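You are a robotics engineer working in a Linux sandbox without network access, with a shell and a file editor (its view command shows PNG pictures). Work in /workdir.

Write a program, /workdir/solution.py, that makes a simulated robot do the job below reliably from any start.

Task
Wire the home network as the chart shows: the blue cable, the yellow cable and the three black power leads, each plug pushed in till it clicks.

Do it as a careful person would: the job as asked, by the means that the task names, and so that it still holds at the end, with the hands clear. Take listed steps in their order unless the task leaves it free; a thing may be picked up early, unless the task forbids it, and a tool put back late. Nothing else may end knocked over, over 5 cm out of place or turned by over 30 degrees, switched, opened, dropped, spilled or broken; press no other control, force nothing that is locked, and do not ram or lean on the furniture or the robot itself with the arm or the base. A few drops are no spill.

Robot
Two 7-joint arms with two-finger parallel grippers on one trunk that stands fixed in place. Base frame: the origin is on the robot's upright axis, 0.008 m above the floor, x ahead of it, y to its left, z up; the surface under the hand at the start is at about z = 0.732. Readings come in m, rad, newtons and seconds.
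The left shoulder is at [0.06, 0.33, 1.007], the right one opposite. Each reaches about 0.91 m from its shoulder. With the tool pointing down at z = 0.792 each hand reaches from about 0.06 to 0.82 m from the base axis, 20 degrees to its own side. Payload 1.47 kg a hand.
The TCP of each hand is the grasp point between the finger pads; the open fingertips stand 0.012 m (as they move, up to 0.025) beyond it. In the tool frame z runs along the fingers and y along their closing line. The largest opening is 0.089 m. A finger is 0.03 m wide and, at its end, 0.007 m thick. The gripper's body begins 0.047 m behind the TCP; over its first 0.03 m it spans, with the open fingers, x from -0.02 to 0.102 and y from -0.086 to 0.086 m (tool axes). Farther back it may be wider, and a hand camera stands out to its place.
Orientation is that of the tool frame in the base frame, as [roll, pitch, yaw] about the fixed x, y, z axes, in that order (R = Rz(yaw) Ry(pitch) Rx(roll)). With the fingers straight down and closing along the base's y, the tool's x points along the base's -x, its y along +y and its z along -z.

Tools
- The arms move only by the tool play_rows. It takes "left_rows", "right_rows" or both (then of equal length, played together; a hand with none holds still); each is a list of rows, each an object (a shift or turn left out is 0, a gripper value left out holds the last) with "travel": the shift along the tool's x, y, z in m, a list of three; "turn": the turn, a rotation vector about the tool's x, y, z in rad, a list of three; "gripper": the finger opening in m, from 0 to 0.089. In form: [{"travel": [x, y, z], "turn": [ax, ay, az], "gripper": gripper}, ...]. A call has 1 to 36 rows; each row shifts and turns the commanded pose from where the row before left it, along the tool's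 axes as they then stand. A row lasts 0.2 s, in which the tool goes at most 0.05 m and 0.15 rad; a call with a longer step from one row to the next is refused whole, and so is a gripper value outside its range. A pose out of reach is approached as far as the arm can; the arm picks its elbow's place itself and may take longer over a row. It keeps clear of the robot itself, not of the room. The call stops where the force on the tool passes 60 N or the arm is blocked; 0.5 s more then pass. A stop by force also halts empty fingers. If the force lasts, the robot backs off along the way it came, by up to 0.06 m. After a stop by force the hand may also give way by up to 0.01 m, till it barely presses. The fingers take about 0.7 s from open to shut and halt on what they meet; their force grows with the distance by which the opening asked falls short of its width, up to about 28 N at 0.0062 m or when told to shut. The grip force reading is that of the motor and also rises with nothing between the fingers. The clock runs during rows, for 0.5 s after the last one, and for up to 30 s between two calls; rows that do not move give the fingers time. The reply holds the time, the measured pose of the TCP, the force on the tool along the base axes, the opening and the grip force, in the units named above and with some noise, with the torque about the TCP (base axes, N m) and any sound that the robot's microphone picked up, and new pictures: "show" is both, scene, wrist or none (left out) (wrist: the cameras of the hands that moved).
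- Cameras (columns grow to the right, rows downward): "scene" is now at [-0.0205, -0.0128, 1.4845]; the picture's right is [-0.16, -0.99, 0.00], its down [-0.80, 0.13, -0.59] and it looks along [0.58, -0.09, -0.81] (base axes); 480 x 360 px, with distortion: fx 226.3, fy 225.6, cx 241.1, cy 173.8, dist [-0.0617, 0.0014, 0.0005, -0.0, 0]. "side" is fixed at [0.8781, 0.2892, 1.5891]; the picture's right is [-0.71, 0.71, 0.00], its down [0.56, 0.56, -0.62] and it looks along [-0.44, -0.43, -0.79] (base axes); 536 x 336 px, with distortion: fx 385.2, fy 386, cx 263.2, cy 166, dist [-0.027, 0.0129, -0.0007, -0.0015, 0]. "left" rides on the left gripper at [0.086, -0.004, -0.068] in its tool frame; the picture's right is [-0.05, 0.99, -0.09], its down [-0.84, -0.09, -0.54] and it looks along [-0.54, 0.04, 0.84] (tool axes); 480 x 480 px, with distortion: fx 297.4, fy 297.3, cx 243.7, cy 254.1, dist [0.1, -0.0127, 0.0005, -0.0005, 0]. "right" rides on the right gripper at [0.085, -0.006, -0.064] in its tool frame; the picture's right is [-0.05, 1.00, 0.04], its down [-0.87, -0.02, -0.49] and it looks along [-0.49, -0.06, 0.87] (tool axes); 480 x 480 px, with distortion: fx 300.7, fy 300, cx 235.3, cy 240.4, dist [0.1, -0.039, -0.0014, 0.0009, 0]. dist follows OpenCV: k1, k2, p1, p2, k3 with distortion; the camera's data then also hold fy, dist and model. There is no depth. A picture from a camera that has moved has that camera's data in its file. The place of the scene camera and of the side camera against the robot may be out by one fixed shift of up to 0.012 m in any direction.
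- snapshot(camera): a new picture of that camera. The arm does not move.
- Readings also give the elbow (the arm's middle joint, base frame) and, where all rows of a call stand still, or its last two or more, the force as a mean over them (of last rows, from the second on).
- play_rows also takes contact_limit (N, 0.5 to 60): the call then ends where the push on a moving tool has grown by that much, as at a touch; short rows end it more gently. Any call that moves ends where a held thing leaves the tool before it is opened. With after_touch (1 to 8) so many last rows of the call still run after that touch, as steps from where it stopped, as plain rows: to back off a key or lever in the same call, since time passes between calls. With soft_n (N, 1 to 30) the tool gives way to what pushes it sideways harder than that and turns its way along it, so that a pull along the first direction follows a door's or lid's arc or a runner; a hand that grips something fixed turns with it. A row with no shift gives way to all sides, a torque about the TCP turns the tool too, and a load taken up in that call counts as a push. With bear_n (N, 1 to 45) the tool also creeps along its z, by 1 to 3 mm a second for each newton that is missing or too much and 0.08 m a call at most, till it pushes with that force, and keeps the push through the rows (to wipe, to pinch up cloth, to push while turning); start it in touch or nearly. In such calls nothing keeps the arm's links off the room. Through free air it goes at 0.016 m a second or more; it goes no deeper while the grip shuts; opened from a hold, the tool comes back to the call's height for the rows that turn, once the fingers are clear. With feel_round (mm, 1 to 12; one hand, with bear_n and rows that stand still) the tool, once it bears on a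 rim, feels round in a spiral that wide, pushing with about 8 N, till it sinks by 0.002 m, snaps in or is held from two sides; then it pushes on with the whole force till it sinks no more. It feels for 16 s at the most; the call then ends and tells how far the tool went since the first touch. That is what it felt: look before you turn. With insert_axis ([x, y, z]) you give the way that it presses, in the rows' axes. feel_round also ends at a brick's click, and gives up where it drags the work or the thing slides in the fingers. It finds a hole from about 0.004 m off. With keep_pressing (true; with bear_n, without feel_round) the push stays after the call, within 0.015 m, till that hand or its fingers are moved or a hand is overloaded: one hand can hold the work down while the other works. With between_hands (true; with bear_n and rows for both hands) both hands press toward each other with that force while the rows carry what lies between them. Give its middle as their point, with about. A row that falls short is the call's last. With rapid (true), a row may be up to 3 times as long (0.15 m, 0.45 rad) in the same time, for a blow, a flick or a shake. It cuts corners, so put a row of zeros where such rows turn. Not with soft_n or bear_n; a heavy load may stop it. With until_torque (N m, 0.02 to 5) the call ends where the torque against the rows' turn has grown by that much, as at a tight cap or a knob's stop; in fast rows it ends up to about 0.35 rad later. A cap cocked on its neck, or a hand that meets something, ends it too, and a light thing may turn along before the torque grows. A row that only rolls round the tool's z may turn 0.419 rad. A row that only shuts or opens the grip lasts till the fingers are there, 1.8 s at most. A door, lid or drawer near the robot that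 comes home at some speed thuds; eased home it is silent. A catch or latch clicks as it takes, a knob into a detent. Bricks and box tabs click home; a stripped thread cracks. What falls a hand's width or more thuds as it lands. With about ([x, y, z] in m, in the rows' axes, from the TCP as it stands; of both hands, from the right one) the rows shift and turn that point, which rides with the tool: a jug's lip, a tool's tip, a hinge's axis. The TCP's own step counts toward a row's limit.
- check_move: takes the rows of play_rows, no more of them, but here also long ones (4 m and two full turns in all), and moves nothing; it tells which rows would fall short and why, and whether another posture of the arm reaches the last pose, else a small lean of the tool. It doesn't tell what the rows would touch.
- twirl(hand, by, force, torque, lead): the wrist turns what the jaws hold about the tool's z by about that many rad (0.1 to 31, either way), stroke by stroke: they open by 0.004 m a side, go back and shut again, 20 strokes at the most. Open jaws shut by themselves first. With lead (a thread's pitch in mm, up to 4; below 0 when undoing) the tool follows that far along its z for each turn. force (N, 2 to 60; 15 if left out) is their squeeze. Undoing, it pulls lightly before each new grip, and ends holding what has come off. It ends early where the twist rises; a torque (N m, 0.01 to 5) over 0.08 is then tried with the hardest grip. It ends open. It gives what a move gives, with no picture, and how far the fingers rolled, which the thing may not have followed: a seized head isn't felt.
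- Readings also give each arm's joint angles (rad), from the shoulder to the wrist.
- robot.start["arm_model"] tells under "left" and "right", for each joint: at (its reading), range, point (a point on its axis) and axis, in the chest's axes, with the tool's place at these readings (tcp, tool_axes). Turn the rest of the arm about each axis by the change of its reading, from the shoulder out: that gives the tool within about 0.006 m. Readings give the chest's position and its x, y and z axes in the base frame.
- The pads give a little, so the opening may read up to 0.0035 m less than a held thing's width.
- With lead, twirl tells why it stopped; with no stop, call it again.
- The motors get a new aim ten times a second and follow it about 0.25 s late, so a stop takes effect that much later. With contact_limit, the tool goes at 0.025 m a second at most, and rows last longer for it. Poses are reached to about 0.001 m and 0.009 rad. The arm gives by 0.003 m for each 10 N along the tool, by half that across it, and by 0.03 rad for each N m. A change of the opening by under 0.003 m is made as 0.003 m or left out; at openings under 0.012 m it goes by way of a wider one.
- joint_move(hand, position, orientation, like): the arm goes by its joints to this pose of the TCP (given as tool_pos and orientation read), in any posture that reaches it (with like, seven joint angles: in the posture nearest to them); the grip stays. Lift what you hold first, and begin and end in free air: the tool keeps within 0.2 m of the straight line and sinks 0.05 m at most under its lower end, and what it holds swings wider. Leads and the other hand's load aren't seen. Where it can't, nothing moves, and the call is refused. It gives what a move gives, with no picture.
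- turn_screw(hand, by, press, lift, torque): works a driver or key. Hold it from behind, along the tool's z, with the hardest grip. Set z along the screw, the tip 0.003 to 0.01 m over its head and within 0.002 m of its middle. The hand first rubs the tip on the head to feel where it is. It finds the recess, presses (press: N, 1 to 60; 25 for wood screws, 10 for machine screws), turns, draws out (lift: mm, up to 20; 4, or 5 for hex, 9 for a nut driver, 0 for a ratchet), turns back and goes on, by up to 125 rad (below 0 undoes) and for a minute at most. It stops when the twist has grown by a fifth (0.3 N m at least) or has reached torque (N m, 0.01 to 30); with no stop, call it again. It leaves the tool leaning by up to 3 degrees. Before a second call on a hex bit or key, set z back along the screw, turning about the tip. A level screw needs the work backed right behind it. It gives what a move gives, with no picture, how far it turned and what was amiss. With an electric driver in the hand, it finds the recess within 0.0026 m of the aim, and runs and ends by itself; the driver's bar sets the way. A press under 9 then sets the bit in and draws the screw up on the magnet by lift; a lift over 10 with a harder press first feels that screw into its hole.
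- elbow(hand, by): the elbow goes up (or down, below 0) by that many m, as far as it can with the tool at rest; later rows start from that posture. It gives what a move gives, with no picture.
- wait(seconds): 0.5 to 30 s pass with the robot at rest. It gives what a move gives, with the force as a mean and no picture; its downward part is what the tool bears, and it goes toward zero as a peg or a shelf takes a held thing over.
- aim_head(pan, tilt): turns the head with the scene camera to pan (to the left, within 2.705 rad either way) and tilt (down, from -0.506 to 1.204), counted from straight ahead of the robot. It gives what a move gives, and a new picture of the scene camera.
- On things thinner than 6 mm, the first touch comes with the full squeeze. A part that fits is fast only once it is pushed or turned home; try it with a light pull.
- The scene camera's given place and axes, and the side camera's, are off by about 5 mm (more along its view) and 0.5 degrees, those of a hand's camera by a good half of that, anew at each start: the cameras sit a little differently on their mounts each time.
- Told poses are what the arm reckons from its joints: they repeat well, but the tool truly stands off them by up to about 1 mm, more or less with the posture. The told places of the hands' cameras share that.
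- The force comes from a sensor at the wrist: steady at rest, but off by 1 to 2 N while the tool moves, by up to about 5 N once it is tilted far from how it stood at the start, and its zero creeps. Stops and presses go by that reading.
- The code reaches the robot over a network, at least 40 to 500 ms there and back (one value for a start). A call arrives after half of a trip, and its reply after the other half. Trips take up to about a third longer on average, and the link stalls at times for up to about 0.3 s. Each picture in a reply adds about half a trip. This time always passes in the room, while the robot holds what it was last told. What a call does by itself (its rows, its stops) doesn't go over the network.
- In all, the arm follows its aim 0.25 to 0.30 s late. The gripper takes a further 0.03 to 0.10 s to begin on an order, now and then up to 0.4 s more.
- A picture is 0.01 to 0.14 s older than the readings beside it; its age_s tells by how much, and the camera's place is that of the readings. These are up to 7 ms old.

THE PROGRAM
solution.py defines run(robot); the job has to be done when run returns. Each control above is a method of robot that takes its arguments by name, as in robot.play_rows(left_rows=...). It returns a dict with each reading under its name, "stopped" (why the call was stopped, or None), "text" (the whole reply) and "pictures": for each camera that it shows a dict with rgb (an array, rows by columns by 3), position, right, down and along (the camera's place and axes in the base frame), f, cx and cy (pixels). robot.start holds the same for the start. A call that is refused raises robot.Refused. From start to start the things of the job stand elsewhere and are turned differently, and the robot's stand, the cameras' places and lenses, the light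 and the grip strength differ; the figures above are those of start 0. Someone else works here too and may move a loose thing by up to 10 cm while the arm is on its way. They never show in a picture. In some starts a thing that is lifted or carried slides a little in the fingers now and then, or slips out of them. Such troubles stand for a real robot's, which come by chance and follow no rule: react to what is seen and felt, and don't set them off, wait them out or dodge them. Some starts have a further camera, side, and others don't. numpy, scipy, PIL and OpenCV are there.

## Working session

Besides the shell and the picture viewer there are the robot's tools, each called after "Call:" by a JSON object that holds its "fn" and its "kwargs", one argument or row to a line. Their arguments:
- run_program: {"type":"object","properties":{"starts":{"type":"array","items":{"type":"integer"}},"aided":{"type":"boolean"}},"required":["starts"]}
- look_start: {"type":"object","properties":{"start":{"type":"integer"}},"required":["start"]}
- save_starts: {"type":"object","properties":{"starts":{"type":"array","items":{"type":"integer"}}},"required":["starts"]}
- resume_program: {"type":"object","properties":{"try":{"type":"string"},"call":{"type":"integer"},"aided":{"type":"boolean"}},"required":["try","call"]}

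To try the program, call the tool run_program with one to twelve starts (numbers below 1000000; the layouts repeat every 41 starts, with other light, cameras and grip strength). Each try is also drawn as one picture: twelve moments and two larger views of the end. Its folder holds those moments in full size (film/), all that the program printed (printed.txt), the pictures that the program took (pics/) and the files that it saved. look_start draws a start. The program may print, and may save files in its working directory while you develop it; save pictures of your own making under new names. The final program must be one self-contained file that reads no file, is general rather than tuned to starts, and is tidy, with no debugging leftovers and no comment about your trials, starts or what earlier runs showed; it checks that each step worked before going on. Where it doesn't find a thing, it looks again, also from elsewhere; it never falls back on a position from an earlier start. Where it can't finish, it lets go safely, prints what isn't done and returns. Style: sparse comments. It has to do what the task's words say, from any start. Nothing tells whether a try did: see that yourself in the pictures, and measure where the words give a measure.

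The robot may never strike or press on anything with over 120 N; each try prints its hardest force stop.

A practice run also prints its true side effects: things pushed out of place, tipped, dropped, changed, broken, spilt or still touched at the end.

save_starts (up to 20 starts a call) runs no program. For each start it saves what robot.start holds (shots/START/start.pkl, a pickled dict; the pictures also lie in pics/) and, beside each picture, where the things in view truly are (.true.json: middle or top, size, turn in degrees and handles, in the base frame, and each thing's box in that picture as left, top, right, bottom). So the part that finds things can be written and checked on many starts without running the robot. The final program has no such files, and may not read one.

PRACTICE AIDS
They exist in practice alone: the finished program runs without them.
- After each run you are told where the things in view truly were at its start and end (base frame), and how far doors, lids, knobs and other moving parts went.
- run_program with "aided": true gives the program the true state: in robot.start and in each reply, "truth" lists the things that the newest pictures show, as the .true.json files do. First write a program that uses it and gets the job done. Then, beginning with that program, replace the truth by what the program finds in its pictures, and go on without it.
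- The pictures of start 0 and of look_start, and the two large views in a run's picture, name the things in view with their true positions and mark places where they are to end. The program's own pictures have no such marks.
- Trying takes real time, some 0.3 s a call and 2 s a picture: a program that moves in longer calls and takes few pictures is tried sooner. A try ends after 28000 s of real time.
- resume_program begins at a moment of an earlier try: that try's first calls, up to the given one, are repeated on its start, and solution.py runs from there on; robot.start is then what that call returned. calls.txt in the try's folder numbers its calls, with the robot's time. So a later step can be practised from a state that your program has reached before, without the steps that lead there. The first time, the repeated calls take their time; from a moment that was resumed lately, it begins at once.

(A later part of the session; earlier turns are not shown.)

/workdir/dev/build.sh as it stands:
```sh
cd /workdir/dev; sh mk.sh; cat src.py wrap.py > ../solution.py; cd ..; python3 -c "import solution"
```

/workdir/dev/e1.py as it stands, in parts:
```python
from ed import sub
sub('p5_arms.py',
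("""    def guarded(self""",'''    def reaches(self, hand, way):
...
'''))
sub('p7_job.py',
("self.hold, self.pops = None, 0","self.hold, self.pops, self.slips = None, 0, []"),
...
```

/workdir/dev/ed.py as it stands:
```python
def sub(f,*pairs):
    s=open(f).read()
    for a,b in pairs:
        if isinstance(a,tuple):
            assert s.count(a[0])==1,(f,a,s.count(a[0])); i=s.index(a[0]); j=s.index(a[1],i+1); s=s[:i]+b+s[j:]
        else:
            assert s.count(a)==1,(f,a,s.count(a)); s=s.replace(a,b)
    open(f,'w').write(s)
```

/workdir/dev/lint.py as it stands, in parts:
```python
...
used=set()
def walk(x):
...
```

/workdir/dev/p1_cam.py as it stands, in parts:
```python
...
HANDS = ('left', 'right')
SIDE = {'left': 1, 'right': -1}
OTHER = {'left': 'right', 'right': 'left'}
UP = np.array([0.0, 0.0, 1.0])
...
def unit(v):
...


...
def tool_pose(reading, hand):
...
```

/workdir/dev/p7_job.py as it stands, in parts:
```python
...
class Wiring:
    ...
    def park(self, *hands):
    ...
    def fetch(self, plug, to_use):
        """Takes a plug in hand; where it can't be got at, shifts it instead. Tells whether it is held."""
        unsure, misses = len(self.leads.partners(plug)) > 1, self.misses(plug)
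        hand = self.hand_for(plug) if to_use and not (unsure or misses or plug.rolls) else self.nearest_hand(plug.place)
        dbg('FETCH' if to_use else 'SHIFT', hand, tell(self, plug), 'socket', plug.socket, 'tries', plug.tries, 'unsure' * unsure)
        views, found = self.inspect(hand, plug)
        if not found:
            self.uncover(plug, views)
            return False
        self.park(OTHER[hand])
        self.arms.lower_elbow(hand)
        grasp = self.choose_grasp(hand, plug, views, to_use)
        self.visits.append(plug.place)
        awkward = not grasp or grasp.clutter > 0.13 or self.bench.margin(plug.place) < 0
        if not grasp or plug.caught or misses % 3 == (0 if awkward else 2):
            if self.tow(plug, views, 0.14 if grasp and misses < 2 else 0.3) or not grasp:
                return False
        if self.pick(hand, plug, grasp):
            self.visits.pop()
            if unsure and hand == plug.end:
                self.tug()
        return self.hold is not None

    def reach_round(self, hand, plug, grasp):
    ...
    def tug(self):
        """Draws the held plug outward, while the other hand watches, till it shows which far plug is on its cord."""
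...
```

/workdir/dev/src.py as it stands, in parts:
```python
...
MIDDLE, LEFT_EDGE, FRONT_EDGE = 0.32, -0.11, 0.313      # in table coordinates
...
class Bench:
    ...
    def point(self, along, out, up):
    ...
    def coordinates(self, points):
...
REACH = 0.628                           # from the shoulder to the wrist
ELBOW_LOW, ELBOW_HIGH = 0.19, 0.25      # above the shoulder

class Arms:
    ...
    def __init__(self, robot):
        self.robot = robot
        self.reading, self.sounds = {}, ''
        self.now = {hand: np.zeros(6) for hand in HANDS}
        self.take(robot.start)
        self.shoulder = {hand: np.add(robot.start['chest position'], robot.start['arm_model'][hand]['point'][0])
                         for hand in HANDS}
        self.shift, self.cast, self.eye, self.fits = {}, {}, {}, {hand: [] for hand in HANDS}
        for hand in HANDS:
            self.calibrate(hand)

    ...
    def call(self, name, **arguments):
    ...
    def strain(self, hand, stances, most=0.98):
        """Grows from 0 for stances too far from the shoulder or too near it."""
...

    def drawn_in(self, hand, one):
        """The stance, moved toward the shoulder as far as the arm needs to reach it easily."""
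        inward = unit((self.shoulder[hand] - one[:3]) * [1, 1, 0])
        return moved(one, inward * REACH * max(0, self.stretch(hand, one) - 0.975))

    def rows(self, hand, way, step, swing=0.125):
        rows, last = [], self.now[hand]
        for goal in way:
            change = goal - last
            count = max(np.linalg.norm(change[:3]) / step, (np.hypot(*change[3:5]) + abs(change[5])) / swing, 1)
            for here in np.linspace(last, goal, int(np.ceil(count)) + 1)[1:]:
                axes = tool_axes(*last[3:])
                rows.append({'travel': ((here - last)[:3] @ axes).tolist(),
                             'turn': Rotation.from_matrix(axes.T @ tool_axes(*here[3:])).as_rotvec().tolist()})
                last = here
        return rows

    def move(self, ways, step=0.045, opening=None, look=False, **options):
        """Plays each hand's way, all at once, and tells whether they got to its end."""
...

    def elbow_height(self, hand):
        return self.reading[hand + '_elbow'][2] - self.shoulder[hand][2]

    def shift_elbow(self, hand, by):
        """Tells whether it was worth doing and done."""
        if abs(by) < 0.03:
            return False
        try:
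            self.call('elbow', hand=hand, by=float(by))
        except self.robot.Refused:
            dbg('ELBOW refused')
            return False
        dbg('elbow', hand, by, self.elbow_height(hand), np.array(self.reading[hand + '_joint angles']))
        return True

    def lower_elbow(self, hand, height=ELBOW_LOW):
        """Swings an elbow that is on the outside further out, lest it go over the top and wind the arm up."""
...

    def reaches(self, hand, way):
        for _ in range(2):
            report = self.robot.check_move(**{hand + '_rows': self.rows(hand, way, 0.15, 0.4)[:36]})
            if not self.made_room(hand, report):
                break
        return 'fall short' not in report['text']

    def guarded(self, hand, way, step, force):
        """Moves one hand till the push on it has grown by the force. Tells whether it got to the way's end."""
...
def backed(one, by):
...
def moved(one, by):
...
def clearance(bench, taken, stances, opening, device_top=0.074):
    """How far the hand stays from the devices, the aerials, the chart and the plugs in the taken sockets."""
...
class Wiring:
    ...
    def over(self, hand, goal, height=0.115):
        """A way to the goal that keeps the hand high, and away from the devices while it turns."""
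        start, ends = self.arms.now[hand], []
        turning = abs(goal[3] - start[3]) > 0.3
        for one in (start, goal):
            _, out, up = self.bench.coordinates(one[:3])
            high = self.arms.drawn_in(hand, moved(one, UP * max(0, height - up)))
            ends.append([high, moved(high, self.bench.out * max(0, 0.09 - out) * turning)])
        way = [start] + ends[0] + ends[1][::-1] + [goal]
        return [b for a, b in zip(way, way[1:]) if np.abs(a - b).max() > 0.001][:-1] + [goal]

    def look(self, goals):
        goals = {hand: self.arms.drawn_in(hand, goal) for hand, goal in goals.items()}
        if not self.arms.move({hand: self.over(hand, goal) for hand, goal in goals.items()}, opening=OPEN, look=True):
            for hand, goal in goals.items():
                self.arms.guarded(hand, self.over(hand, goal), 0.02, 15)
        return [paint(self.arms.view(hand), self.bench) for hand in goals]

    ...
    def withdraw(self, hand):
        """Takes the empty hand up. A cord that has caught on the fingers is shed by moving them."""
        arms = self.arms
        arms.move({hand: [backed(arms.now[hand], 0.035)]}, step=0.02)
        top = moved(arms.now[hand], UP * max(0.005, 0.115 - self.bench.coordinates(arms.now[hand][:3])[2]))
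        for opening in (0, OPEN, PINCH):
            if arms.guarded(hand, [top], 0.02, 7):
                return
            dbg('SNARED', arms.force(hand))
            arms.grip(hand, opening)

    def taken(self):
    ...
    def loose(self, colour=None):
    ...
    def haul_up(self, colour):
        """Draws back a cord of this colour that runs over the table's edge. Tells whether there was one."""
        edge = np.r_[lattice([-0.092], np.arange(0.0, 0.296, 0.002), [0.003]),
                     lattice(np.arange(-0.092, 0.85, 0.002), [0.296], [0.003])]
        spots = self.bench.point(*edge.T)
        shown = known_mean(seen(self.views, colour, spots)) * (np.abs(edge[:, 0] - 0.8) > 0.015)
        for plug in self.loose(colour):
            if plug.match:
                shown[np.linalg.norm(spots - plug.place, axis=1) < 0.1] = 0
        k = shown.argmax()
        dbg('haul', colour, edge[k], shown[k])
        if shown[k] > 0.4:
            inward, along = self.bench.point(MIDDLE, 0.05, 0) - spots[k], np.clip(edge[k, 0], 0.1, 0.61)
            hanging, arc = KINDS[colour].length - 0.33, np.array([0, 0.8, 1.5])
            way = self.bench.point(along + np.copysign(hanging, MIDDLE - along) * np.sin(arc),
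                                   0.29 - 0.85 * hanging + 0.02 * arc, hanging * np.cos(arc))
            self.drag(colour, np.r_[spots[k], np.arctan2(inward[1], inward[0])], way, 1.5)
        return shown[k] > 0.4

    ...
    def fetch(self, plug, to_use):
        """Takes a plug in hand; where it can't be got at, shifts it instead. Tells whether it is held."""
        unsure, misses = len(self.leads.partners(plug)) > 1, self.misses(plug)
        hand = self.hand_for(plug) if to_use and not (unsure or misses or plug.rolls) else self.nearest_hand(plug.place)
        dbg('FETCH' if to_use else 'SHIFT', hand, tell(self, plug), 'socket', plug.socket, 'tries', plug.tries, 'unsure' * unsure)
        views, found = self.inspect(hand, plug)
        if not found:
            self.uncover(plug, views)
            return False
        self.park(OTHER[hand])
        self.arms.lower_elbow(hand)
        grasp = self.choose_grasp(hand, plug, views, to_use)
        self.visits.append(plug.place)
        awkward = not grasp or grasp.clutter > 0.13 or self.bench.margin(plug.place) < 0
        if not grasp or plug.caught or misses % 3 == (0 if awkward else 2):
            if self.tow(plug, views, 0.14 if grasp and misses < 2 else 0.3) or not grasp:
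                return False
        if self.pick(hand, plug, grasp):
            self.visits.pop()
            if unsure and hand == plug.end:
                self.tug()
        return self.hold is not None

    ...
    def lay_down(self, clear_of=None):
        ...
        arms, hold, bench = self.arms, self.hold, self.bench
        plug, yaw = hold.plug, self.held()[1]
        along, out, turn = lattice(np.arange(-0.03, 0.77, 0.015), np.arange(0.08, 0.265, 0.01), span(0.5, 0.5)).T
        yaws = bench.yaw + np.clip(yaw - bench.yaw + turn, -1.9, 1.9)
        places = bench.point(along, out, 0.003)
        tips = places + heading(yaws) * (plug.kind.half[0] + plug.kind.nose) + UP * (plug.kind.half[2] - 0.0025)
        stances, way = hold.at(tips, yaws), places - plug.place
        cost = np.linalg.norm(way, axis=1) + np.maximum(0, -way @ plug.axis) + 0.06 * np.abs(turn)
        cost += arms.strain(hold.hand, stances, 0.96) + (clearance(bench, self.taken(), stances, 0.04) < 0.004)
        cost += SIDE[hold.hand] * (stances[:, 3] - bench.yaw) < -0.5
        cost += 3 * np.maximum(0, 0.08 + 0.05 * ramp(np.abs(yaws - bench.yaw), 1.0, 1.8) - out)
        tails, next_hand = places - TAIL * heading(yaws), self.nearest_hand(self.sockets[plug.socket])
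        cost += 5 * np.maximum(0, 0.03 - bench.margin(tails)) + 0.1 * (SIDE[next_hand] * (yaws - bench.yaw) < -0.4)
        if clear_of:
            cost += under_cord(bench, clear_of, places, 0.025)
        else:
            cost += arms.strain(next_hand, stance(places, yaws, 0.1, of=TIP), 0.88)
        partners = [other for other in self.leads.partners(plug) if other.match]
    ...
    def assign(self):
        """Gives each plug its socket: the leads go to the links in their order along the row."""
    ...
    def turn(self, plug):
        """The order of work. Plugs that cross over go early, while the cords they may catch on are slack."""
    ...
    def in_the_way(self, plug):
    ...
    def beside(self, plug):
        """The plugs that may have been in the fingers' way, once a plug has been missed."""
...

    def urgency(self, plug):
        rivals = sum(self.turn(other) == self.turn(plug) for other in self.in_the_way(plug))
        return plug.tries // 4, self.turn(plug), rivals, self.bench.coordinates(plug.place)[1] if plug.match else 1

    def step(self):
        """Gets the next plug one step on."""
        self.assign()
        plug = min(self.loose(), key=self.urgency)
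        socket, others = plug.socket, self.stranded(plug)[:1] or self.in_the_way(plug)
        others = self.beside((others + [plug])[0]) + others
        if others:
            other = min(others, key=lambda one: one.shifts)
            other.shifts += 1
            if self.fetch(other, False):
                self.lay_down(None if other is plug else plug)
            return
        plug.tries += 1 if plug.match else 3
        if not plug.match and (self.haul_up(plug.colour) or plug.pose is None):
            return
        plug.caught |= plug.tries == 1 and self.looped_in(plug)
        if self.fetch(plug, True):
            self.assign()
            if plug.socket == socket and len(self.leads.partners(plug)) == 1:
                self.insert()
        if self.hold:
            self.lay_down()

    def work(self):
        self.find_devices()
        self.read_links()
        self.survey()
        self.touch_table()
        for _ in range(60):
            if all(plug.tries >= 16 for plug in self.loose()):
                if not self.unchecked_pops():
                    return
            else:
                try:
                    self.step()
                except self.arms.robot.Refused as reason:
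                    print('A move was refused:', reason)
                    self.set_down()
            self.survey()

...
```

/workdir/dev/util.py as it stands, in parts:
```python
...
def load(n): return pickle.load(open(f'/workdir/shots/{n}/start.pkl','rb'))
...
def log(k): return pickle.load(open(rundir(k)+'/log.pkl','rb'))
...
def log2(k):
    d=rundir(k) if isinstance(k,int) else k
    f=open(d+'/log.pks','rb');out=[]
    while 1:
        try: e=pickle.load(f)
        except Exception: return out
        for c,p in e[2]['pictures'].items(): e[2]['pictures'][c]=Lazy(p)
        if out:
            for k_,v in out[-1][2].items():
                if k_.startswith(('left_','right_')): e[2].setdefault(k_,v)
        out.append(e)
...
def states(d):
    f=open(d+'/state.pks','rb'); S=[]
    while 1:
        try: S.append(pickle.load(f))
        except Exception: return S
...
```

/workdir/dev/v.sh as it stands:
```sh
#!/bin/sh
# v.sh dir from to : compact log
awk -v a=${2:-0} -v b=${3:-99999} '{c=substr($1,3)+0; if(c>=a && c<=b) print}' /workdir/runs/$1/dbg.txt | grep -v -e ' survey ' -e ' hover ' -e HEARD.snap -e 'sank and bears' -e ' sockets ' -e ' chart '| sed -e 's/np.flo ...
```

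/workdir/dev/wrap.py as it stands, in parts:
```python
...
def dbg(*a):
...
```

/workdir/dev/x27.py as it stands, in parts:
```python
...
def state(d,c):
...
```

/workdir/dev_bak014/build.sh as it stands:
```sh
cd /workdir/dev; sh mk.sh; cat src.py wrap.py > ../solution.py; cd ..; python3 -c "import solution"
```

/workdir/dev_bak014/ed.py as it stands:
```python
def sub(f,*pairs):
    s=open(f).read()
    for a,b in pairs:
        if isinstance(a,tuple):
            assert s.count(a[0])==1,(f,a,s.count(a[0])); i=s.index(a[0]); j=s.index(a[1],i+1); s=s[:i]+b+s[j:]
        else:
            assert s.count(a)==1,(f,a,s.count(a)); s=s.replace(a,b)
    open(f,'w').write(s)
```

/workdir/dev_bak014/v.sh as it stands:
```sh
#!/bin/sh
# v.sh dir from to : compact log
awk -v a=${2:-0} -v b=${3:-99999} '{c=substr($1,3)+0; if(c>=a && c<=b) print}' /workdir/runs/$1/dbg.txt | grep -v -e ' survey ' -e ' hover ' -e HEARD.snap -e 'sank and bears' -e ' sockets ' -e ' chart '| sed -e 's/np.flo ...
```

View /workdir/v/a.png

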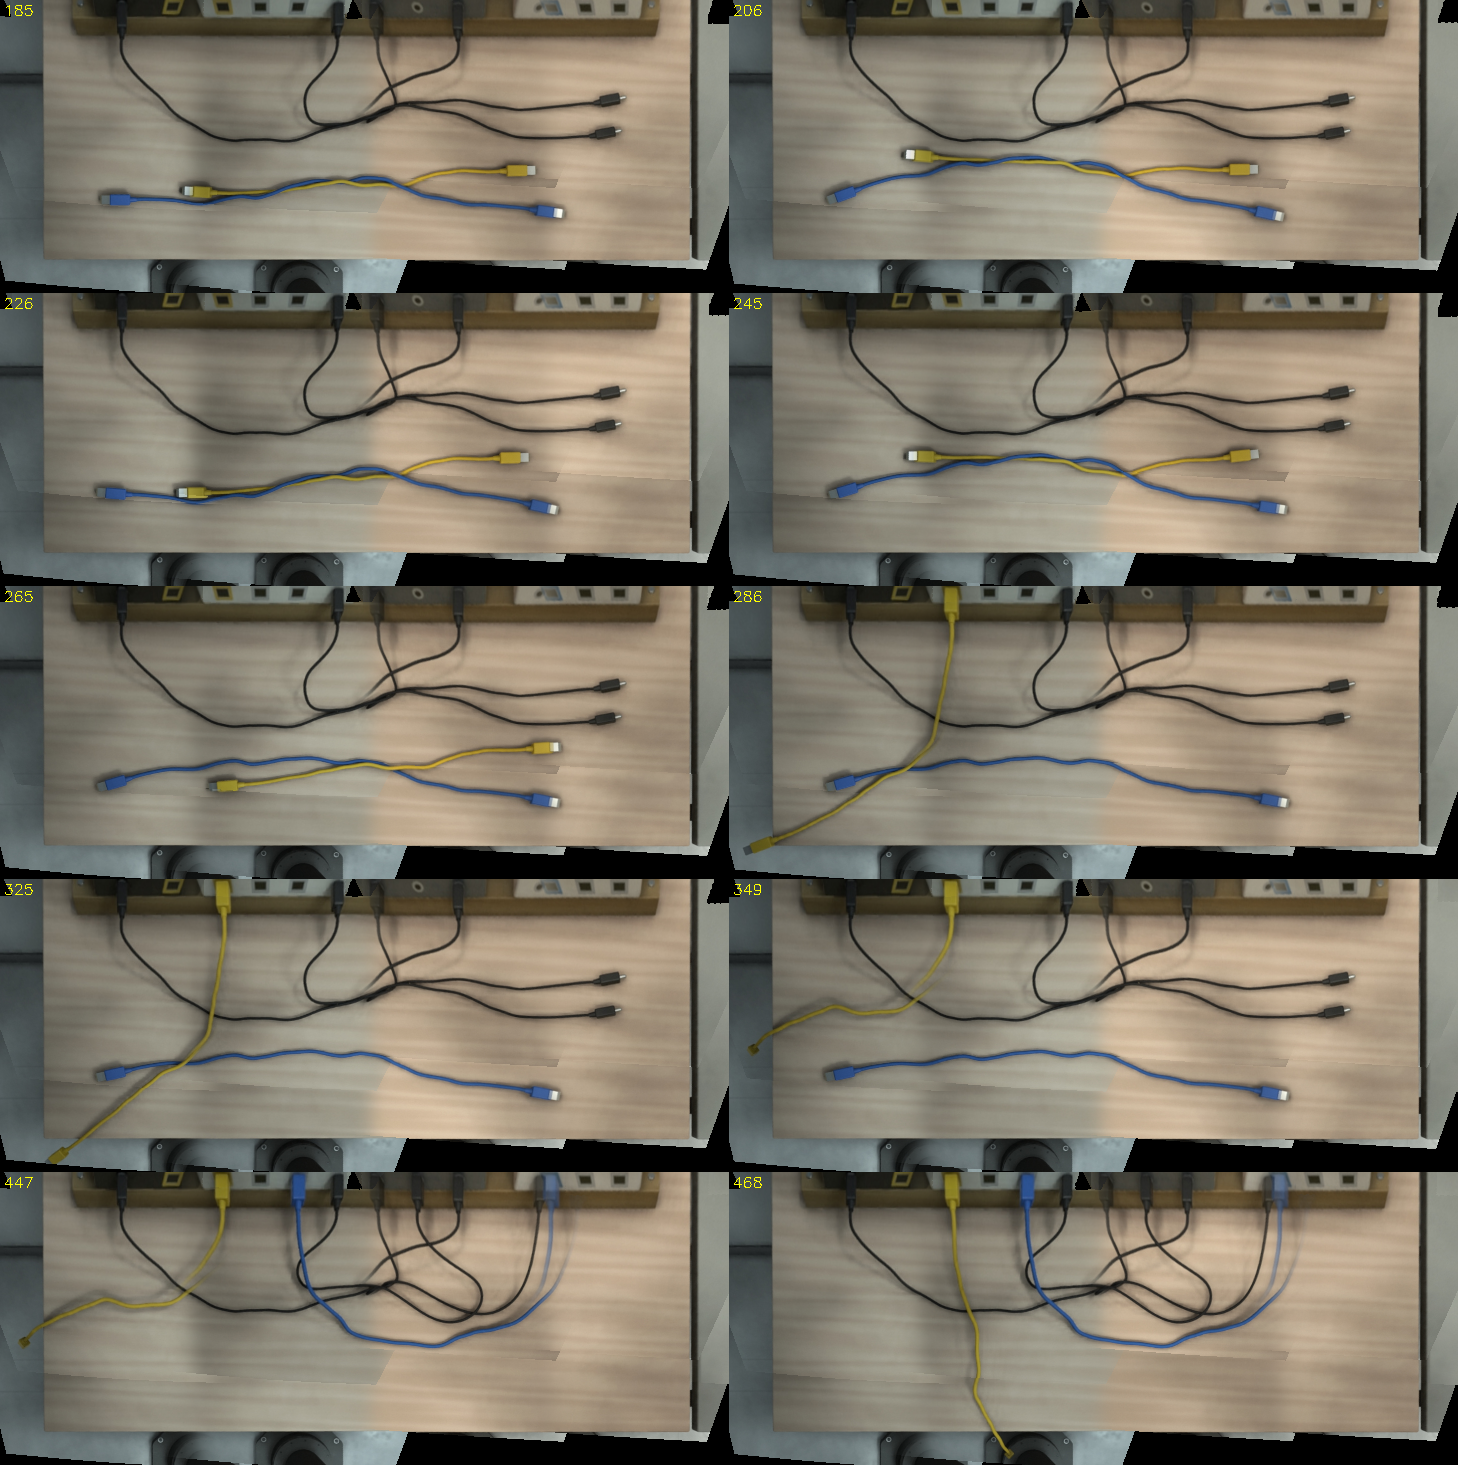

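```bash
cd /workdir/dev; python3 x23.py 024_start73 right 47 70 | cut -c1-150; grep -E "elbow|SHORT" ../runs/024_start73/dbg.txt | cut -c1-190 | sed 's/hand out of reach, approached as far as the arm can//' | sed -n '1,12p'; python3 x23.py 024_start73 right 354 366 | cut -c1-150; sh v.sh 024_start73 355 368 | cut -c1-170;  python3 x23.py 024_start57 left 147 158 | cut -c1-150
```

```text
47 survey/look [ 0.41 -0.48  0.92] -0.1 0.1 [-1.95  1.36  1.98  2.37 -1.16  1.65 -2.58] [-0.00 -0.61  1.09]
48 survey/ease/reset [ 0.40 -0.30  1.10] 0.0 0.0 [-1.57  0.99  2.32  2.03 -0.69  1.84 -2.32] [ 0.10 -0.55  1.20]
50 pect/look_closely/look [ 0.52 -0.46  0.86] -0.1 -0.1 [-1.50  1.21  1.63  2.02 -1.19  1.51 -2.55] [ 0.13 -0.60  1.11]
51 pect/look_closely/look [ 0.53 -0.32  0.86] -0.1 -0.1 [-1.24  1.18  1.63  2.04 -1.16  1.48 -2.27] [ 0.20 -0.57  1.12]
52 pect/look_closely/look [ 0.53 -0.39  0.84] -0.1 -0.2 [-1.23  1.21  1.55  1.85 -1.08  1.62 -2.47] [ 0.20 -0.57  1.11]
53 fetch/pick/reach_round [ 0.49 -0.39  0.81] 0.0 0.3 [-1.77  1.34  1.57  2.53 -1.68  1.12 -2.36] [ 0.06 -0.62  1.07]
58 lay_down/carry/guarded [ 0.37 -0.38  0.83] 0.0 0.3 [-2.26  1.39  1.78  2.93 -1.55  1.16 -2.45] [-0.08 -0.58  1.07]
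59 /made_room/shift_elbow [ 0.37 -0.38  0.83] 0.0 0.3 [-2.37  1.03  1.87  2.94 -1.41  0.81 -2.48] [-0.08 -0.54  1.17]
64 lay_down/carry/guarded [ 0.36 -0.38  0.87] 0.0 0.3 [-2.47  1.19  2.09  2.96 -1.19  0.98 -2.59] [-0.12 -0.53  1.14]
65 /made_room/shift_elbow [ 0.36 -0.38  0.87] 0.0 0.3 [-2.97  0.79  2.61  3.04 -0.53  0.53 -3.03] [-0.11 -0.39  1.25]
66 lay_down/carry/guarded [ 0.36 -0.38  0.79] 0.0 0.3 [-3.04  0.24  2.60  3.08 -0.63 -0.06 -2.99] [ 0.04 -0.36  1.30]
67 _step/lay_down/guarded [ 0.36 -0.38  0.77] 0.0 0.3 [-3.08  0.07  2.67  3.08 -0.56 -0.22 -3.03] [ 0.09 -0.35  1.30]
69 _down/release/withdraw [ 0.35 -0.38  0.78] 0.0 0.3 [-3.08  0.23  2.64  3.11 -0.58 -0.09 -3.04] [ 0.04 -0.36  1.30]
[c58 t140 r185] SHORT right : row 7 (row 7: the arm would meet the robot's body; short by 0.013 m and 0.0 rad)
[c59 t141 r188] elbow right 0.1872 0.163 [-2.365  1.031  1.866  2.936 -1.407  0.813 -2.48 ]
[c60 t142 r190] SHORT right : row 1 (row 1: the arm would meet the robot's body; short by 0.013 m and 0.0 rad)
[c61 t143 r190] SHORT right : row 1 (row 1: the arm would meet the robot's body; short by 0.004 m and 0.0 rad)
[c62 t144 r191] elbow right 0.0871 0.1629 [-2.363  1.035  1.866  2.936 -1.408  0.815 -2.48 ]
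[c63 t145 r192] SHORT right : row 1 (row 1: the arm would meet the robot's body; short by 0.004 m and 0.0 rad)
[c64 t149 r206] SHORT right : row 5 (row 5: the arm would meet the robot's body; short by 0.006 m and 0.0 rad)
[c65 t151 r209] elbow right 0.118 0.239 [-2.969  0.785  2.611  3.037 -0.532  0.529 -3.033]
[c69 t159 r229] SHORT right : row 2 (row 2: the arm would meet the robot's body; short by 0.018 m and 0.0 rad)
[c70 t160 r229] SHORT right : row 1 (row 1: the arm would meet the robot's body; short by 0.016 m and 0.0 rad)
[c71 t161 r230] elbow right -0.0458 0.2958 [-3.079  0.234  2.639  3.107 -0.578 -0.086 -3.039]
[c72 t162 r231] SHORT right : row 1 (row 1: the arm would meet the robot's body; short by 0.017 m and 0.0 rad)
354 survey/look [ 0.41 -0.48  0.92] -0.1 0.1 [-2.10  1.04  1.94  2.39 -0.97  1.37 -2.71] [-0.02 -0.56  1.17]
355 survey/ease/reset [ 0.40 -0.30  1.10] -0.0 -0.0 [-1.68  0.89  2.33  2.04 -0.61  1.76 -2.40] [ 0.07 -0.54  1.22]
357 pect/look_closely/look [ 0.29 -0.38  0.86] -0.1 -0.0 [-2.22  1.37  2.03  2.83 -1.04  1.54 -2.42] [-0.07 -0.58  1.09]
358 pect/look_closely/look [ 0.30 -0.24  0.86] -0.1 -0.1 [-1.73  1.11  2.05  2.80 -0.93  1.31 -1.98] [ 0.07 -0.59  1.16]
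359 pect/look_closely/look [ 0.38 -0.32  0.84] -0.1 -0.2 [-1.61  1.06  1.75  2.46 -0.94  1.42 -2.27] [ 0.10 -0.58  1.16]
360 reach_round/begin_turn [ 0.33 -0.31  0.85] -0.9 -0.1 [-1.98  1.03  1.98  2.75 -0.90  1.22 -1.54] [ 0.01 -0.57  1.18]
361 fetch/pick/reach_round [ 0.29 -0.30  0.81] -1.6 0.0 [-1.85  1.59  1.81  2.93 -1.35  1.68 -0.43] [ 0.03 -0.63  1.01]
365 ck/reach_round/guarded [ 0.29 -0.30  0.80] -1.6 0.0 [-1.80  1.84  1.75  2.92 -1.46  1.91 -0.40] [ 0.05 -0.62  0.94]
[c355 t856] JOINT_MOVE
[c355 t856] FETCH right u9(544,251,7,-88 m0.85) socket 10 tries 1 
[c359 t864] inspect u9(542,251,6,-88 m0.80 e -0.5 -0.1 -0.1 -1 t90) raw 3.0 [-0. 0.21]
[c359 t864] grasp [-1.627 0.04 0. ] cost -0.03 ready 1 blocked 0.000 width 0.015
[c362 t871] SHORT right : row 2 (row 2: the arm would meet the robot's body; short by 0.005 m and 0.0 rad)
[c363 t872] elbow right 0.244 0.0049 [-1.848 1.593 1.799 2.929 -1.367 1.679 -0.433]
[c364 t872] SHORT right : row 1 (row 1: the arm would meet the robot's body; short by 0.004 m and 0.0 rad)
[c366 t882] pick short 0.0356 spare -1.0000 [-0.4 0.2 0.2] 0.1
147 survey/ease/reset [0.40 0.30 1.10] 0.0 0.0 [-1.68  0.89  2.33  2.04 -0.61  1.76 -2.40] [0.08 0.54 1.22]
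149 pect/look_closely/look [0.30 0.39 0.87] 0.0 -0.1 [-2.17  1.36  2.05  2.78 -1.02  1.58 -2.48] [-0.06  0.59  1.09]
150 pect/look_closely/look [0.30 0.25 0.87] 0.0 -0.1 [-1.75  1.14  2.09  2.78 -0.90  1.36 -2.06] [0.06 0.59 1.15]
151 pect/look_closely/look [0.37 0.32 0.86] 0.0 -0.2 [-1.65  1.06  1.81  2.48 -0.90  1.46 -2.33] [0.09 0.58 1.16]
152 reach_round/begin_turn [0.33 0.32 0.86] 0.9 -0.0 [-2.05  1.06  2.05  2.79 -0.91  1.24 -1.51] [-0.01  0.57  1.17]
153 fetch/pick/reach_round [0.28 0.31 0.81] 1.7 0.1 [-1.86  1.44  1.88  2.93 -1.28  1.62 -0.34] [0.03 0.62 1.06]
154 ck/reach_round/guarded [0.28 0.31 0.80] 1.7 0.1 [-1.80  1.68  1.80  2.93 -1.40  1.84 -0.29] [0.04 0.63 0.99]
```

```bash
cd /workdir/dev; cat > x33.py <<'E'
from util import *; from src import *
import re
rows=[]
for d in sorted(glob.glob('/workdir/runs/02[1-9]_start*')):
    if not os.path.exists(d+'/state.pks'): continue
    f=open(d+'/log.pks','rb'); sh=None; i=-1; last=-99; pre={}
    while True:
        try: e=pickle.load(f); i+=1
        except Exception: break
        r=e[2]
        if sh is None: sh={h:np.add(r['chest position'],r['arm_model'][h]['point'][0]) for h in HANDS}
        for h in HANDS:
            if h+'_rows' in e[3] or e[3].get('hand')==h:
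                p,R=tool_pose(r,h); down=R[:,2]; arm=p-0.15*down-sh[h]; al=arm@down
                st=np.hypot(al,np.sqrt(arm@arm-al*al)-0.076)/0.628
                ax=unit(arm); el=r[h+'_elbow']-sh[h]; sw=np.arctan2(el@unit(np.cross(UP,ax))*SIDE[h], el@unit(UP-ax[2]*ax))
                if 'look_cl' in e[0] or 'fetch/set_el' in e[0] or 'fetch/lower' in e[0] or 'reaches' in e[0]: pre[h]=(round(sw,2),r[h+'_joint angles'][1])
                body="robot's body" in r['text'] and e[1]!='elbow'
                if body and i>last+12 or e[0].endswith('pick/grip') and st<0.335: rows.append((round(st,3),d[-12:].replace('start',''),i,h[0],e[0][-12:],np.round(p-sh[h],2),'sw %.2f from %.2f'%(sw,pre[h][0]),np.round(r[h+'_joint angles'],1),"BODY"*body))
                if body: last=i
np.set_printoptions(suppress=True)
for r in sorted(rows,key=lambda r:r[0]): print(*r)
E
python3 x33.py
```

```text
0.203 022_129 452 l drag/guarded [ 0.19 -0.04 -0.19] sw 0.32 from 1.01 [-2.7  0.8  2.8  3.2 -0.4  0.8  0.5] BODY
0.204 022_129 434 l drag/guarded [ 0.19 -0.03 -0.19] sw 0.32 from 1.02 [-2.7  0.8  2.8  3.2 -0.4  0.8 -1.9] BODY
0.205 022_129 216 l drag/guarded [ 0.19 -0.04 -0.19] sw 0.33 from 1.01 [-2.7  0.8  2.8  3.2 -0.4  0.8  0.5] BODY
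0.205 022_129 234 l drag/guarded [ 0.19 -0.03 -0.2 ] sw 0.32 from 1.21 [-2.7  0.8  2.8  3.2 -0.4  0.8 -1.9] BODY
0.205 022_129 416 l drag/guarded [ 0.19 -0.04 -0.2 ] sw 0.30 from 1.02 [-2.7  0.8  2.8  3.2 -0.4  0.8 -1.9] BODY
0.206 022_129 470 l drag/guarded [ 0.19 -0.03 -0.2 ] sw 0.31 from 1.22 [-2.7  0.8  2.8  3.2 -0.4  0.8 -1.9] BODY
0.253 /024_44 319 r ch/pick/grip [ 0.21  0.03 -0.23] sw 0.23 from 1.02 [-2.7  0.5  2.7  3.1 -0.5  0.6 -0.8] 
0.256 /024_57 154 l ound/guarded [ 0.22 -0.02 -0.21] sw 1.69 from 1.02 [-1.8  1.7  1.8  2.9 -1.4  1.8 -0.3] BODY
0.256 /024_57 159 l ch/pick/grip [ 0.22 -0.02 -0.21] sw 1.69 from 1.02 [-1.8  1.7  1.8  2.9 -1.4  1.8 -0.3] 
0.259 /024_54 265 r ch/pick/grip [ 0.2   0.03 -0.24] sw 0.32 from 0.59 [-2.3  0.4  2.4  3.  -0.8  0.8 -0.4] 
0.262 /024_73 362 r ound/guarded [ 0.23  0.03 -0.2 ] sw 1.61 from 1.03 [-1.8  1.6  1.8  2.9 -1.4  1.7 -0.4] BODY
0.263 022_130 167 l ch/pick/grip [ 0.21  0.01 -0.23] sw 0.35 from 0.60 [-2.4  0.5  2.4  3.  -0.9  0.8 -0.6] 
0.264 /024_73 367 r ch/pick/grip [ 0.23  0.03 -0.21] sw 1.85 from 1.03 [-1.8  1.8  1.8  2.9 -1.5  1.9 -0.4] 
0.271 /024_73 381 r ound/guarded [ 0.23  0.04 -0.21] sw 1.79 from 1.02 [-1.8  1.8  1.7  2.9 -1.5  1.8 -0.4] BODY
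0.272 /023_59 308 r ch/pick/grip [ 0.22 -0.07 -0.24] sw 0.22 from 0.59 [-2.9  0.4  2.6  3.1 -1.   0.5 -1.1] 
0.272 /024_73 386 r ch/pick/grip [ 0.23  0.04 -0.22] sw 1.80 from 1.02 [-1.8  1.8  1.7  2.9 -1.5  1.8 -0.4] 
0.276 021_117 37 l ch/pick/grip [ 0.22 -0.01 -0.25] sw 0.20 from 0.88 [-2.7  0.4  2.6  3.1 -0.6  0.4 -1. ] 
0.276 022_117 38 l ch/pick/grip [ 0.22 -0.01 -0.25] sw 0.18 from 0.89 [-2.7  0.4  2.6  3.1 -0.6  0.4 -1. ] 
0.282 /023_75 303 l ound/guarded [ 0.22 -0.08 -0.22] sw 1.85 from 0.84 [-1.6  1.8  1.7  2.9 -1.5  1.9 -0.7] BODY
0.282 /023_75 308 l ch/pick/grip [ 0.22 -0.08 -0.22] sw 1.84 from 0.84 [-1.6  1.8  1.7  2.9 -1.5  1.9 -0.7] 
0.284 021_120 297 r /tug/guarded [ 0.28  0.01 -0.21] sw 0.16 from 0.75 [-2.9  0.4  2.6  3.1 -1.2  0.2 -2.2] BODY
0.292 /024_57 174 l ch/pick/grip [ 0.23 -0.03 -0.2 ] sw 0.38 from 1.02 [-2.   0.5  2.3  2.9 -0.8  1.1 -0.4] 
0.298 021_109 258 l ch/pick/grip [ 0.22 -0.08 -0.24] sw 0.33 from 0.85 [-2.   0.4  2.2  3.  -0.8  0.6 -0.5] 
0.305 /022_84 36 l ch/pick/grip [ 0.24 -0.06 -0.23] sw 0.74 from 0.98 [-1.9  0.7  1.8  2.9 -1.1  0.8 -0.5] 
0.315 /022_83 225 l ch/pick/grip [ 0.22 -0.12 -0.25] sw 0.78 from 0.88 [-1.5  0.7  1.7  2.9 -1.2  0.8 -0.7] 
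0.317 /023_45 39 l ch/pick/grip [ 0.19 -0.17 -0.23] sw 0.34 from 0.77 [-1.6  0.4  2.2  3.  -0.7  0.6 -0.8] 
0.317 /024_53 294 l ch/pick/grip [ 0.21 -0.14 -0.23] sw 0.41 from 0.87 [-1.7  0.4  2.1  2.9 -0.8  0.6 -0.7] 
0.318 021_127 37 l ch/pick/grip [ 0.19 -0.17 -0.23] sw 0.35 from 0.78 [-1.6  0.4  2.1  2.9 -0.8  0.6 -0.9] 
0.319 021_115 283 l ch/pick/grip [ 0.21 -0.11 -0.25] sw 0.20 from 0.85 [-1.8  0.2  2.3  2.9 -0.7  0.6 -0.4] 
0.319 /023_45 291 r ch/pick/grip [ 0.23 -0.12 -0.23] sw 1.14 from 1.21 [-2.4  1.1  1.7  2.9 -1.4  1.2 -0.9] 
0.319 /024_73 58 r arry/guarded [ 0.31 -0.05 -0.18] sw 1.39 from 1.11 [-2.3  1.4  1.8  2.9 -1.6  1.2 -2.4] BODY
0.322 021_127 307 r ch/pick/grip [ 0.23 -0.12 -0.23] sw 0.57 from 0.78 [-2.6  0.6  1.9  2.9 -1.   0.7 -1.2] 
0.325 021_109 237 r ch/pick/grip [ 0.26  0.03 -0.24] sw 0.68 from 0.86 [-1.9  0.6  1.8  2.9 -1.2  0.7 -1.4] 
0.326 /024_61 75 r ch/pick/grip [ 0.22  0.12 -0.24] sw 0.22 from 0.81 [-1.9  0.3  2.3  2.9 -0.5  0.6 -0.1] 
0.327 /024_54 240 r ch/pick/grip [ 0.26 -0.05 -0.24] sw 0.93 from 1.09 [-2.1  0.9  1.7  2.9 -1.3  1.  -1. ] 
0.33 022_129 375 l ch/pick/grip [ 0.21 -0.13 -0.23] sw 0.24 from 0.92 [-1.7  0.3  2.2  2.9 -0.6  0.8 -0.3] 
0.332 021_113 306 l ch/pick/grip [ 0.22 -0.09 -0.24] sw 0.20 from 0.86 [-1.9  0.2  2.3  2.9 -0.5  0.7 -0.2] 
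```

```bash
cd /workdir/dev; grep "survey blue" ../runs/024_start52/dbg.txt | cut -c1-140 | head -12; ./w.sh 024_start52 | sed 's/ JOINT_MOVE//g' | cut -c1-120 | head -12;  ./w.sh 024_start57 | sed 's/ JOINT_MOVE//g' | cut -c1-120
```

```text
[c17 t45 r61] survey blue [0.99 0.25] ['u8(-44,269,18,106 m0.99 ERR -2.4 0.5 10.0 1 t90)', None]
[c50 t115 r153] survey blue [0.98 0.3 ] ['u8(-45,268,7,103 m0.98)', None]
[c71 t164 r227] survey blue [0.98 0.29] ['u8(-44,269,18,106 m0.98 ERR -2.4 0.5 11.2 1 t90)', None]
[c91 t207 r287] survey blue [0.98 0.3  0.3 ] ['u8(-45,268,7,103 m0.98)', None]
[c114 t273 r397] survey blue [0.99 0.29 0.29] ['u8(-44,269,18,106 m0.99 ERR -2.4 0.5 11.2 1 t90)', None]
[c136 t318 r467] survey blue [0.97 0.28] ['u8(-44,269,7,106 m0.97)', None]
[c160 t376 r567] survey blue [0.98 0.3 ] ['u8(-45,269,7,106 m0.98)', None]
[c185 t444 r671] survey blue [0.98 0.29] ['u8(-45,268,7,103 m0.98)', None]
[c208 t503 r806] survey blue [0.99 0.29] ['u8(-44,269,18,106 m0.99 ERR -2.4 0.5 11.2 1 t90)', None]
[c231 t560 r890] survey blue [0.98 0.3 ] ['u8(-44,269,7,106 m0.98)', None]
[c252 t628 r1037] survey blue [0.93 0.8  0.28] ['u8(89,211,7,-159 m0.93)', 'u9(373,195,7,-125 m0.80)']
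[c273 t681 r1138] survey blue [0.88] ['u8(101,209,7,88 m0.88)']
 MIX MIX MIX MIX MIX MIX
c30 F r a5(497,156,5,-88)->6 g1/.057 p14:7 OK
c51 F l a2(105,93,7,54)->5 g1/.000 p14:7 OK
c72 S l a4(-21,29,7,84)->0 g0/.000 END lay(-30,110,75 c0.00)
c92 F r a0(117,168,7,88)->8 g1/.010 p14:9 OK
c115 F l a4(-36,110,7,84)->0 g1/.000 p14:9 OK
c137 F l l6(172,207,7,80)->1 g1/.000 p14:7 R9:13 OK
c161 F l l7(376,249,7,-103)->2 g1/.021 p14:-0 F12:12 OK
c186 F r a1(590,126,7,-148)->7 g1/.011 p14:6 R9:9 OK
c209 F r a3(686,186,7,-114)->9 ERR 0.0 0.2 0.2 13 t90 g1/.000 p14:6 R9:9 OK haul pinch0.0045 SHORT
c252 F r u9(373,195,7,-125)->10 g1/.016 p14:12 OK
c273 F l u8(101,209,7,88)->4 g0/.029 lay(135,250,86 c0.00)
 MIX MIX MIX MIX MIX MIX
c30 S r a3(598,18,5,-94)->9 g0/.010 END PAIRS2 lay(645,120,-89 c0.00)
c55 F r a5(528,96,7,-71)->6 g1/.015 PAIRS1 p14:5 R9:6 B17:10 OK
c86 S r a3(428,33,7,-161)!->9 ERR 0.8 -1.6 -1.9 173 t59 g0/.000 MOVED shortinf spare-1.0000
c102 S r a3(452,33,7,55)->9 g0/.000 lay(600,80,21 c0.00)
c123 F l a0(109,136,7,93)!->8 ERR 0.7 1.1 0.8 62 t90 g1/.000 p14:5 R9:6 B17:10 OK
c147 F l a4(39,270,7,100)->5 g0/.007 SHORT SHORT short0.0330 spare-1.0000
c167 F l a4(39,270,7,100)->5 g0/.010 MOVED shortinf spare-1.0000
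c182 F l a4(39,270,7,100)->5 g0/.003 tow0.1803/0.2062 lay(30,200,71 c0.00)
c207 F l a4(28,201,7,66)->5 g1/.037 p14:0 F12:5 R9:7 B17:9 OK
c234 S l l6(20,153,7,70)->1 g0/.000 lay(120,120,73 c0.00)
c255 F l a2(53,79,7,111)->0 g1/.000 p14:4 R9:5 B17:9 OK
c279 F l l6(118,119,7,74)->1 g1/.000 p14:6 R9:7 B17:8 B22:12 OK
c305 F r l7(419,208,7,-98)->2 g0/.000 short0.0005 spare-0.0009 END lay(360,250,-98 c0.00)
c325 F r l7(358,247,7,-105)->2 g1/.041 p14:2 F12:7 R9:8 B17:8 B22:8 B26:12 OK
c354 S l u8(-108,215,7,85)->4 g0/.000 lay(-30,180,86 c0.00)
c375 F r a3(587,70,7,-45)->9 g1/.000 p14:5 R9:6 B17:10 OK
c398 F r a1(462,166,7,-94)->7 g0/.000 END lay(510,130,-95 c0.00)
c418 F r a1(514,131,7,-90)->7 g1/.000 p14:5 R9:7 B17:10 OK
c442 F r u9(508,222,7,-146)->10 g1/.000 p14:4 R9:11 OK
c466 F l u8(97,188,7,97)->4 g1/.114 tow0.1427/0.0307 pinch0.0044
c488 F l u8(169,91,7,81)->4 g1/.031 short0.0016 spare-0.0106
c508 F l u8(168,85,7,78)->4 g1/.051 SNAG SNAG
c534 F l u8(160,83,7,70)->4 g1/.000 tow0.0797/0.0184 pinch0.0044
c557 F l u8(248,157,7,44)->4 g1/.059 p14:1 F12:11 OK
```

```bash
cd /workdir/dev; cat > /tmp/e.py <<'E'
from ed import sub
sub('p5_arms.py',
("ELBOW_LOW, ELBOW_HIGH = 0.19, 0.25      # above the shoulder", "ELBOW_OUT, ELBOW_UP = 0.68, 0.35        # outward from its highest place"),
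(("    def elbow_height(self, hand):", "    def reaches(self"), '''    def swing_elbow(self, hand, angle=ELBOW_OUT):
        """Tells whether it was moved. Too far out, it jams near the body; over the top, it winds the arm up."""
        arm = unit(backed(self.now[hand], 0.15)[:3] - self.shoulder[hand])
        top, elbow = unit(UP - arm[2] * arm), self.reading[hand + '_elbow'] - self.shoulder[hand]
        high, out = elbow @ top, elbow @ np.cross(top, arm) * SIDE[hand]
        by = (np.hypot(high, out) * np.cos(angle) - high) * top[2]
        if by > 0.02 or by < -0.02 and out > 0:
            with suppress(self.robot.Refused):
                self.call('elbow', hand=hand, by=float(by))
                dbg('elbow', hand, by, 'from', np.arctan2(out, high), np.array(self.reading[hand + '_joint angles']))
                return True
        return False

    def made_room(self, hand, report):
        """Raises the elbow if a report says that the arm would meet the body."""
        return "robot's body" in report['text'] and self.swing_elbow(hand, ELBOW_UP)

    def begin_turn(self, hand, way):
        """Goes halfway through a way's long turn, if it has one, and brings the elbow back. Returns the rest."""
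        corners = np.array([self.now[hand], *way])
        turns = np.abs(np.diff(corners[:, 3]))
        leg = turns.argmax()
        if turns[leg] < 1 or not self.move({hand: [*way[:leg], corners[leg:leg + 2].mean(0)]}):
            return way
        self.swing_elbow(hand)
        return way[leg:]

'''),
(("    def drawn_in(self, hand, one):", "    def rows(self"), '''    def in_reach(self, hand, one, least=0.0):
        """The stance, moved toward the shoulder or away from it as far as the arm needs to get there easily."""
        inward, stretch = unit((self.shoulder[hand] - one[:3]) * [1, 1, 0]), self.stretch(hand, one)
        return moved(one, inward * REACH * (stretch - np.clip(stretch, least, 0.975)))

'''))
sub('p7_job.py',
("high = self.arms.drawn_in(", "high = self.arms.in_reach("),
("self.arms.drawn_in(hand, goal)", "self.arms.in_reach(hand, goal)"),
("self.arms.lower_elbow(hand)", "self.arms.swing_elbow(hand)"),
("            if arms.guarded(hand, [top], 0.02, 7):", "            if arms.guarded(hand, [arms.in_reach(hand, top, 0.34)], 0.02, 7):"),
("        cost += arms.strain(hold.hand, stances, 0.96) + (clearance(bench, self.taken(), stances, 0.04) < 0.004)\n",
 "        cost += 2 * arms.strain(hold.hand, stances + np.r_[UP * 0.04, 0, 0, 0], 0.955)\n        cost += clearance(bench, self.taken(), stances, 0.04) < 0.004\n"),
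("""            way = self.bench.point(along + np.copysign(hanging, MIDDLE - along) * np.sin(arc),
                                   0.29 - 0.85 * hanging + 0.02 * arc, hanging * np.cos(arc))
""", """            way = self.bench.point(along + np.copysign(max(hanging, 0.21), MIDDLE - along) * np.sin(arc),
                                   np.linspace(0.29 - 0.85 * hanging, 0.21 - 0.45 * hanging, 3), hanging * np.cos(arc))
"""),
(("    def urgency(self, plug):", "        others = self.beside("), '''    def urgency(self, plug):
        """A plug that keeps failing is put off, and with it the far end of a stiff cord, which would shove it."""
        ends = [plug] if plug.colour == 'black' else self.loose(plug.colour)
        rivals = sum(self.turn(other) == self.turn(plug) for other in self.in_the_way(plug))
        return (max(end.tries for end in ends) // 6, self.turn(plug), rivals,
                self.bench.coordinates(plug.place)[1] if plug.match else 1)

    def step(self):
        """Gets the next plug one step on."""
        self.assign()
        plug = min(self.loose(), key=self.urgency)
        stranded = self.stranded(plug)[:1]
        if stranded and stranded == self.loose('yellow'):     # laid down again, it would spring back
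            plug = stranded.pop()
        socket, others = plug.socket, stranded or self.in_the_way(plug)
'''),
("range(60):\n            if all(plug.tries >= 16", "range(80):\n            if all(plug.tries >= 24"),
("plug.tries += 1 if plug.match else 3", "plug.tries += 1 if plug.match else 2"),
)
E
PYTHONPATH=. python3 /tmp/e.py; sh build.sh; python3 lint.py src.py | grep -v -E 'unused|dbg|tell|truly'
```

```text
long [556, 614, 842, 1142, 1521]
```

```bash
cd /workdir/dev; cat > /tmp/e.py <<'E'
from ed import sub
sub('p7_job.py',
("            plug = stranded.pop()\n", "            plug = stranded.pop()\n            plug.shifts += 1\n"),
("                self.tug()\n", "                self.tug()\n                self.park(OTHER[hand])\n"))
E
PYTHONPATH=. python3 /tmp/e.py; sh build.sh
```

```text
(no output)
```

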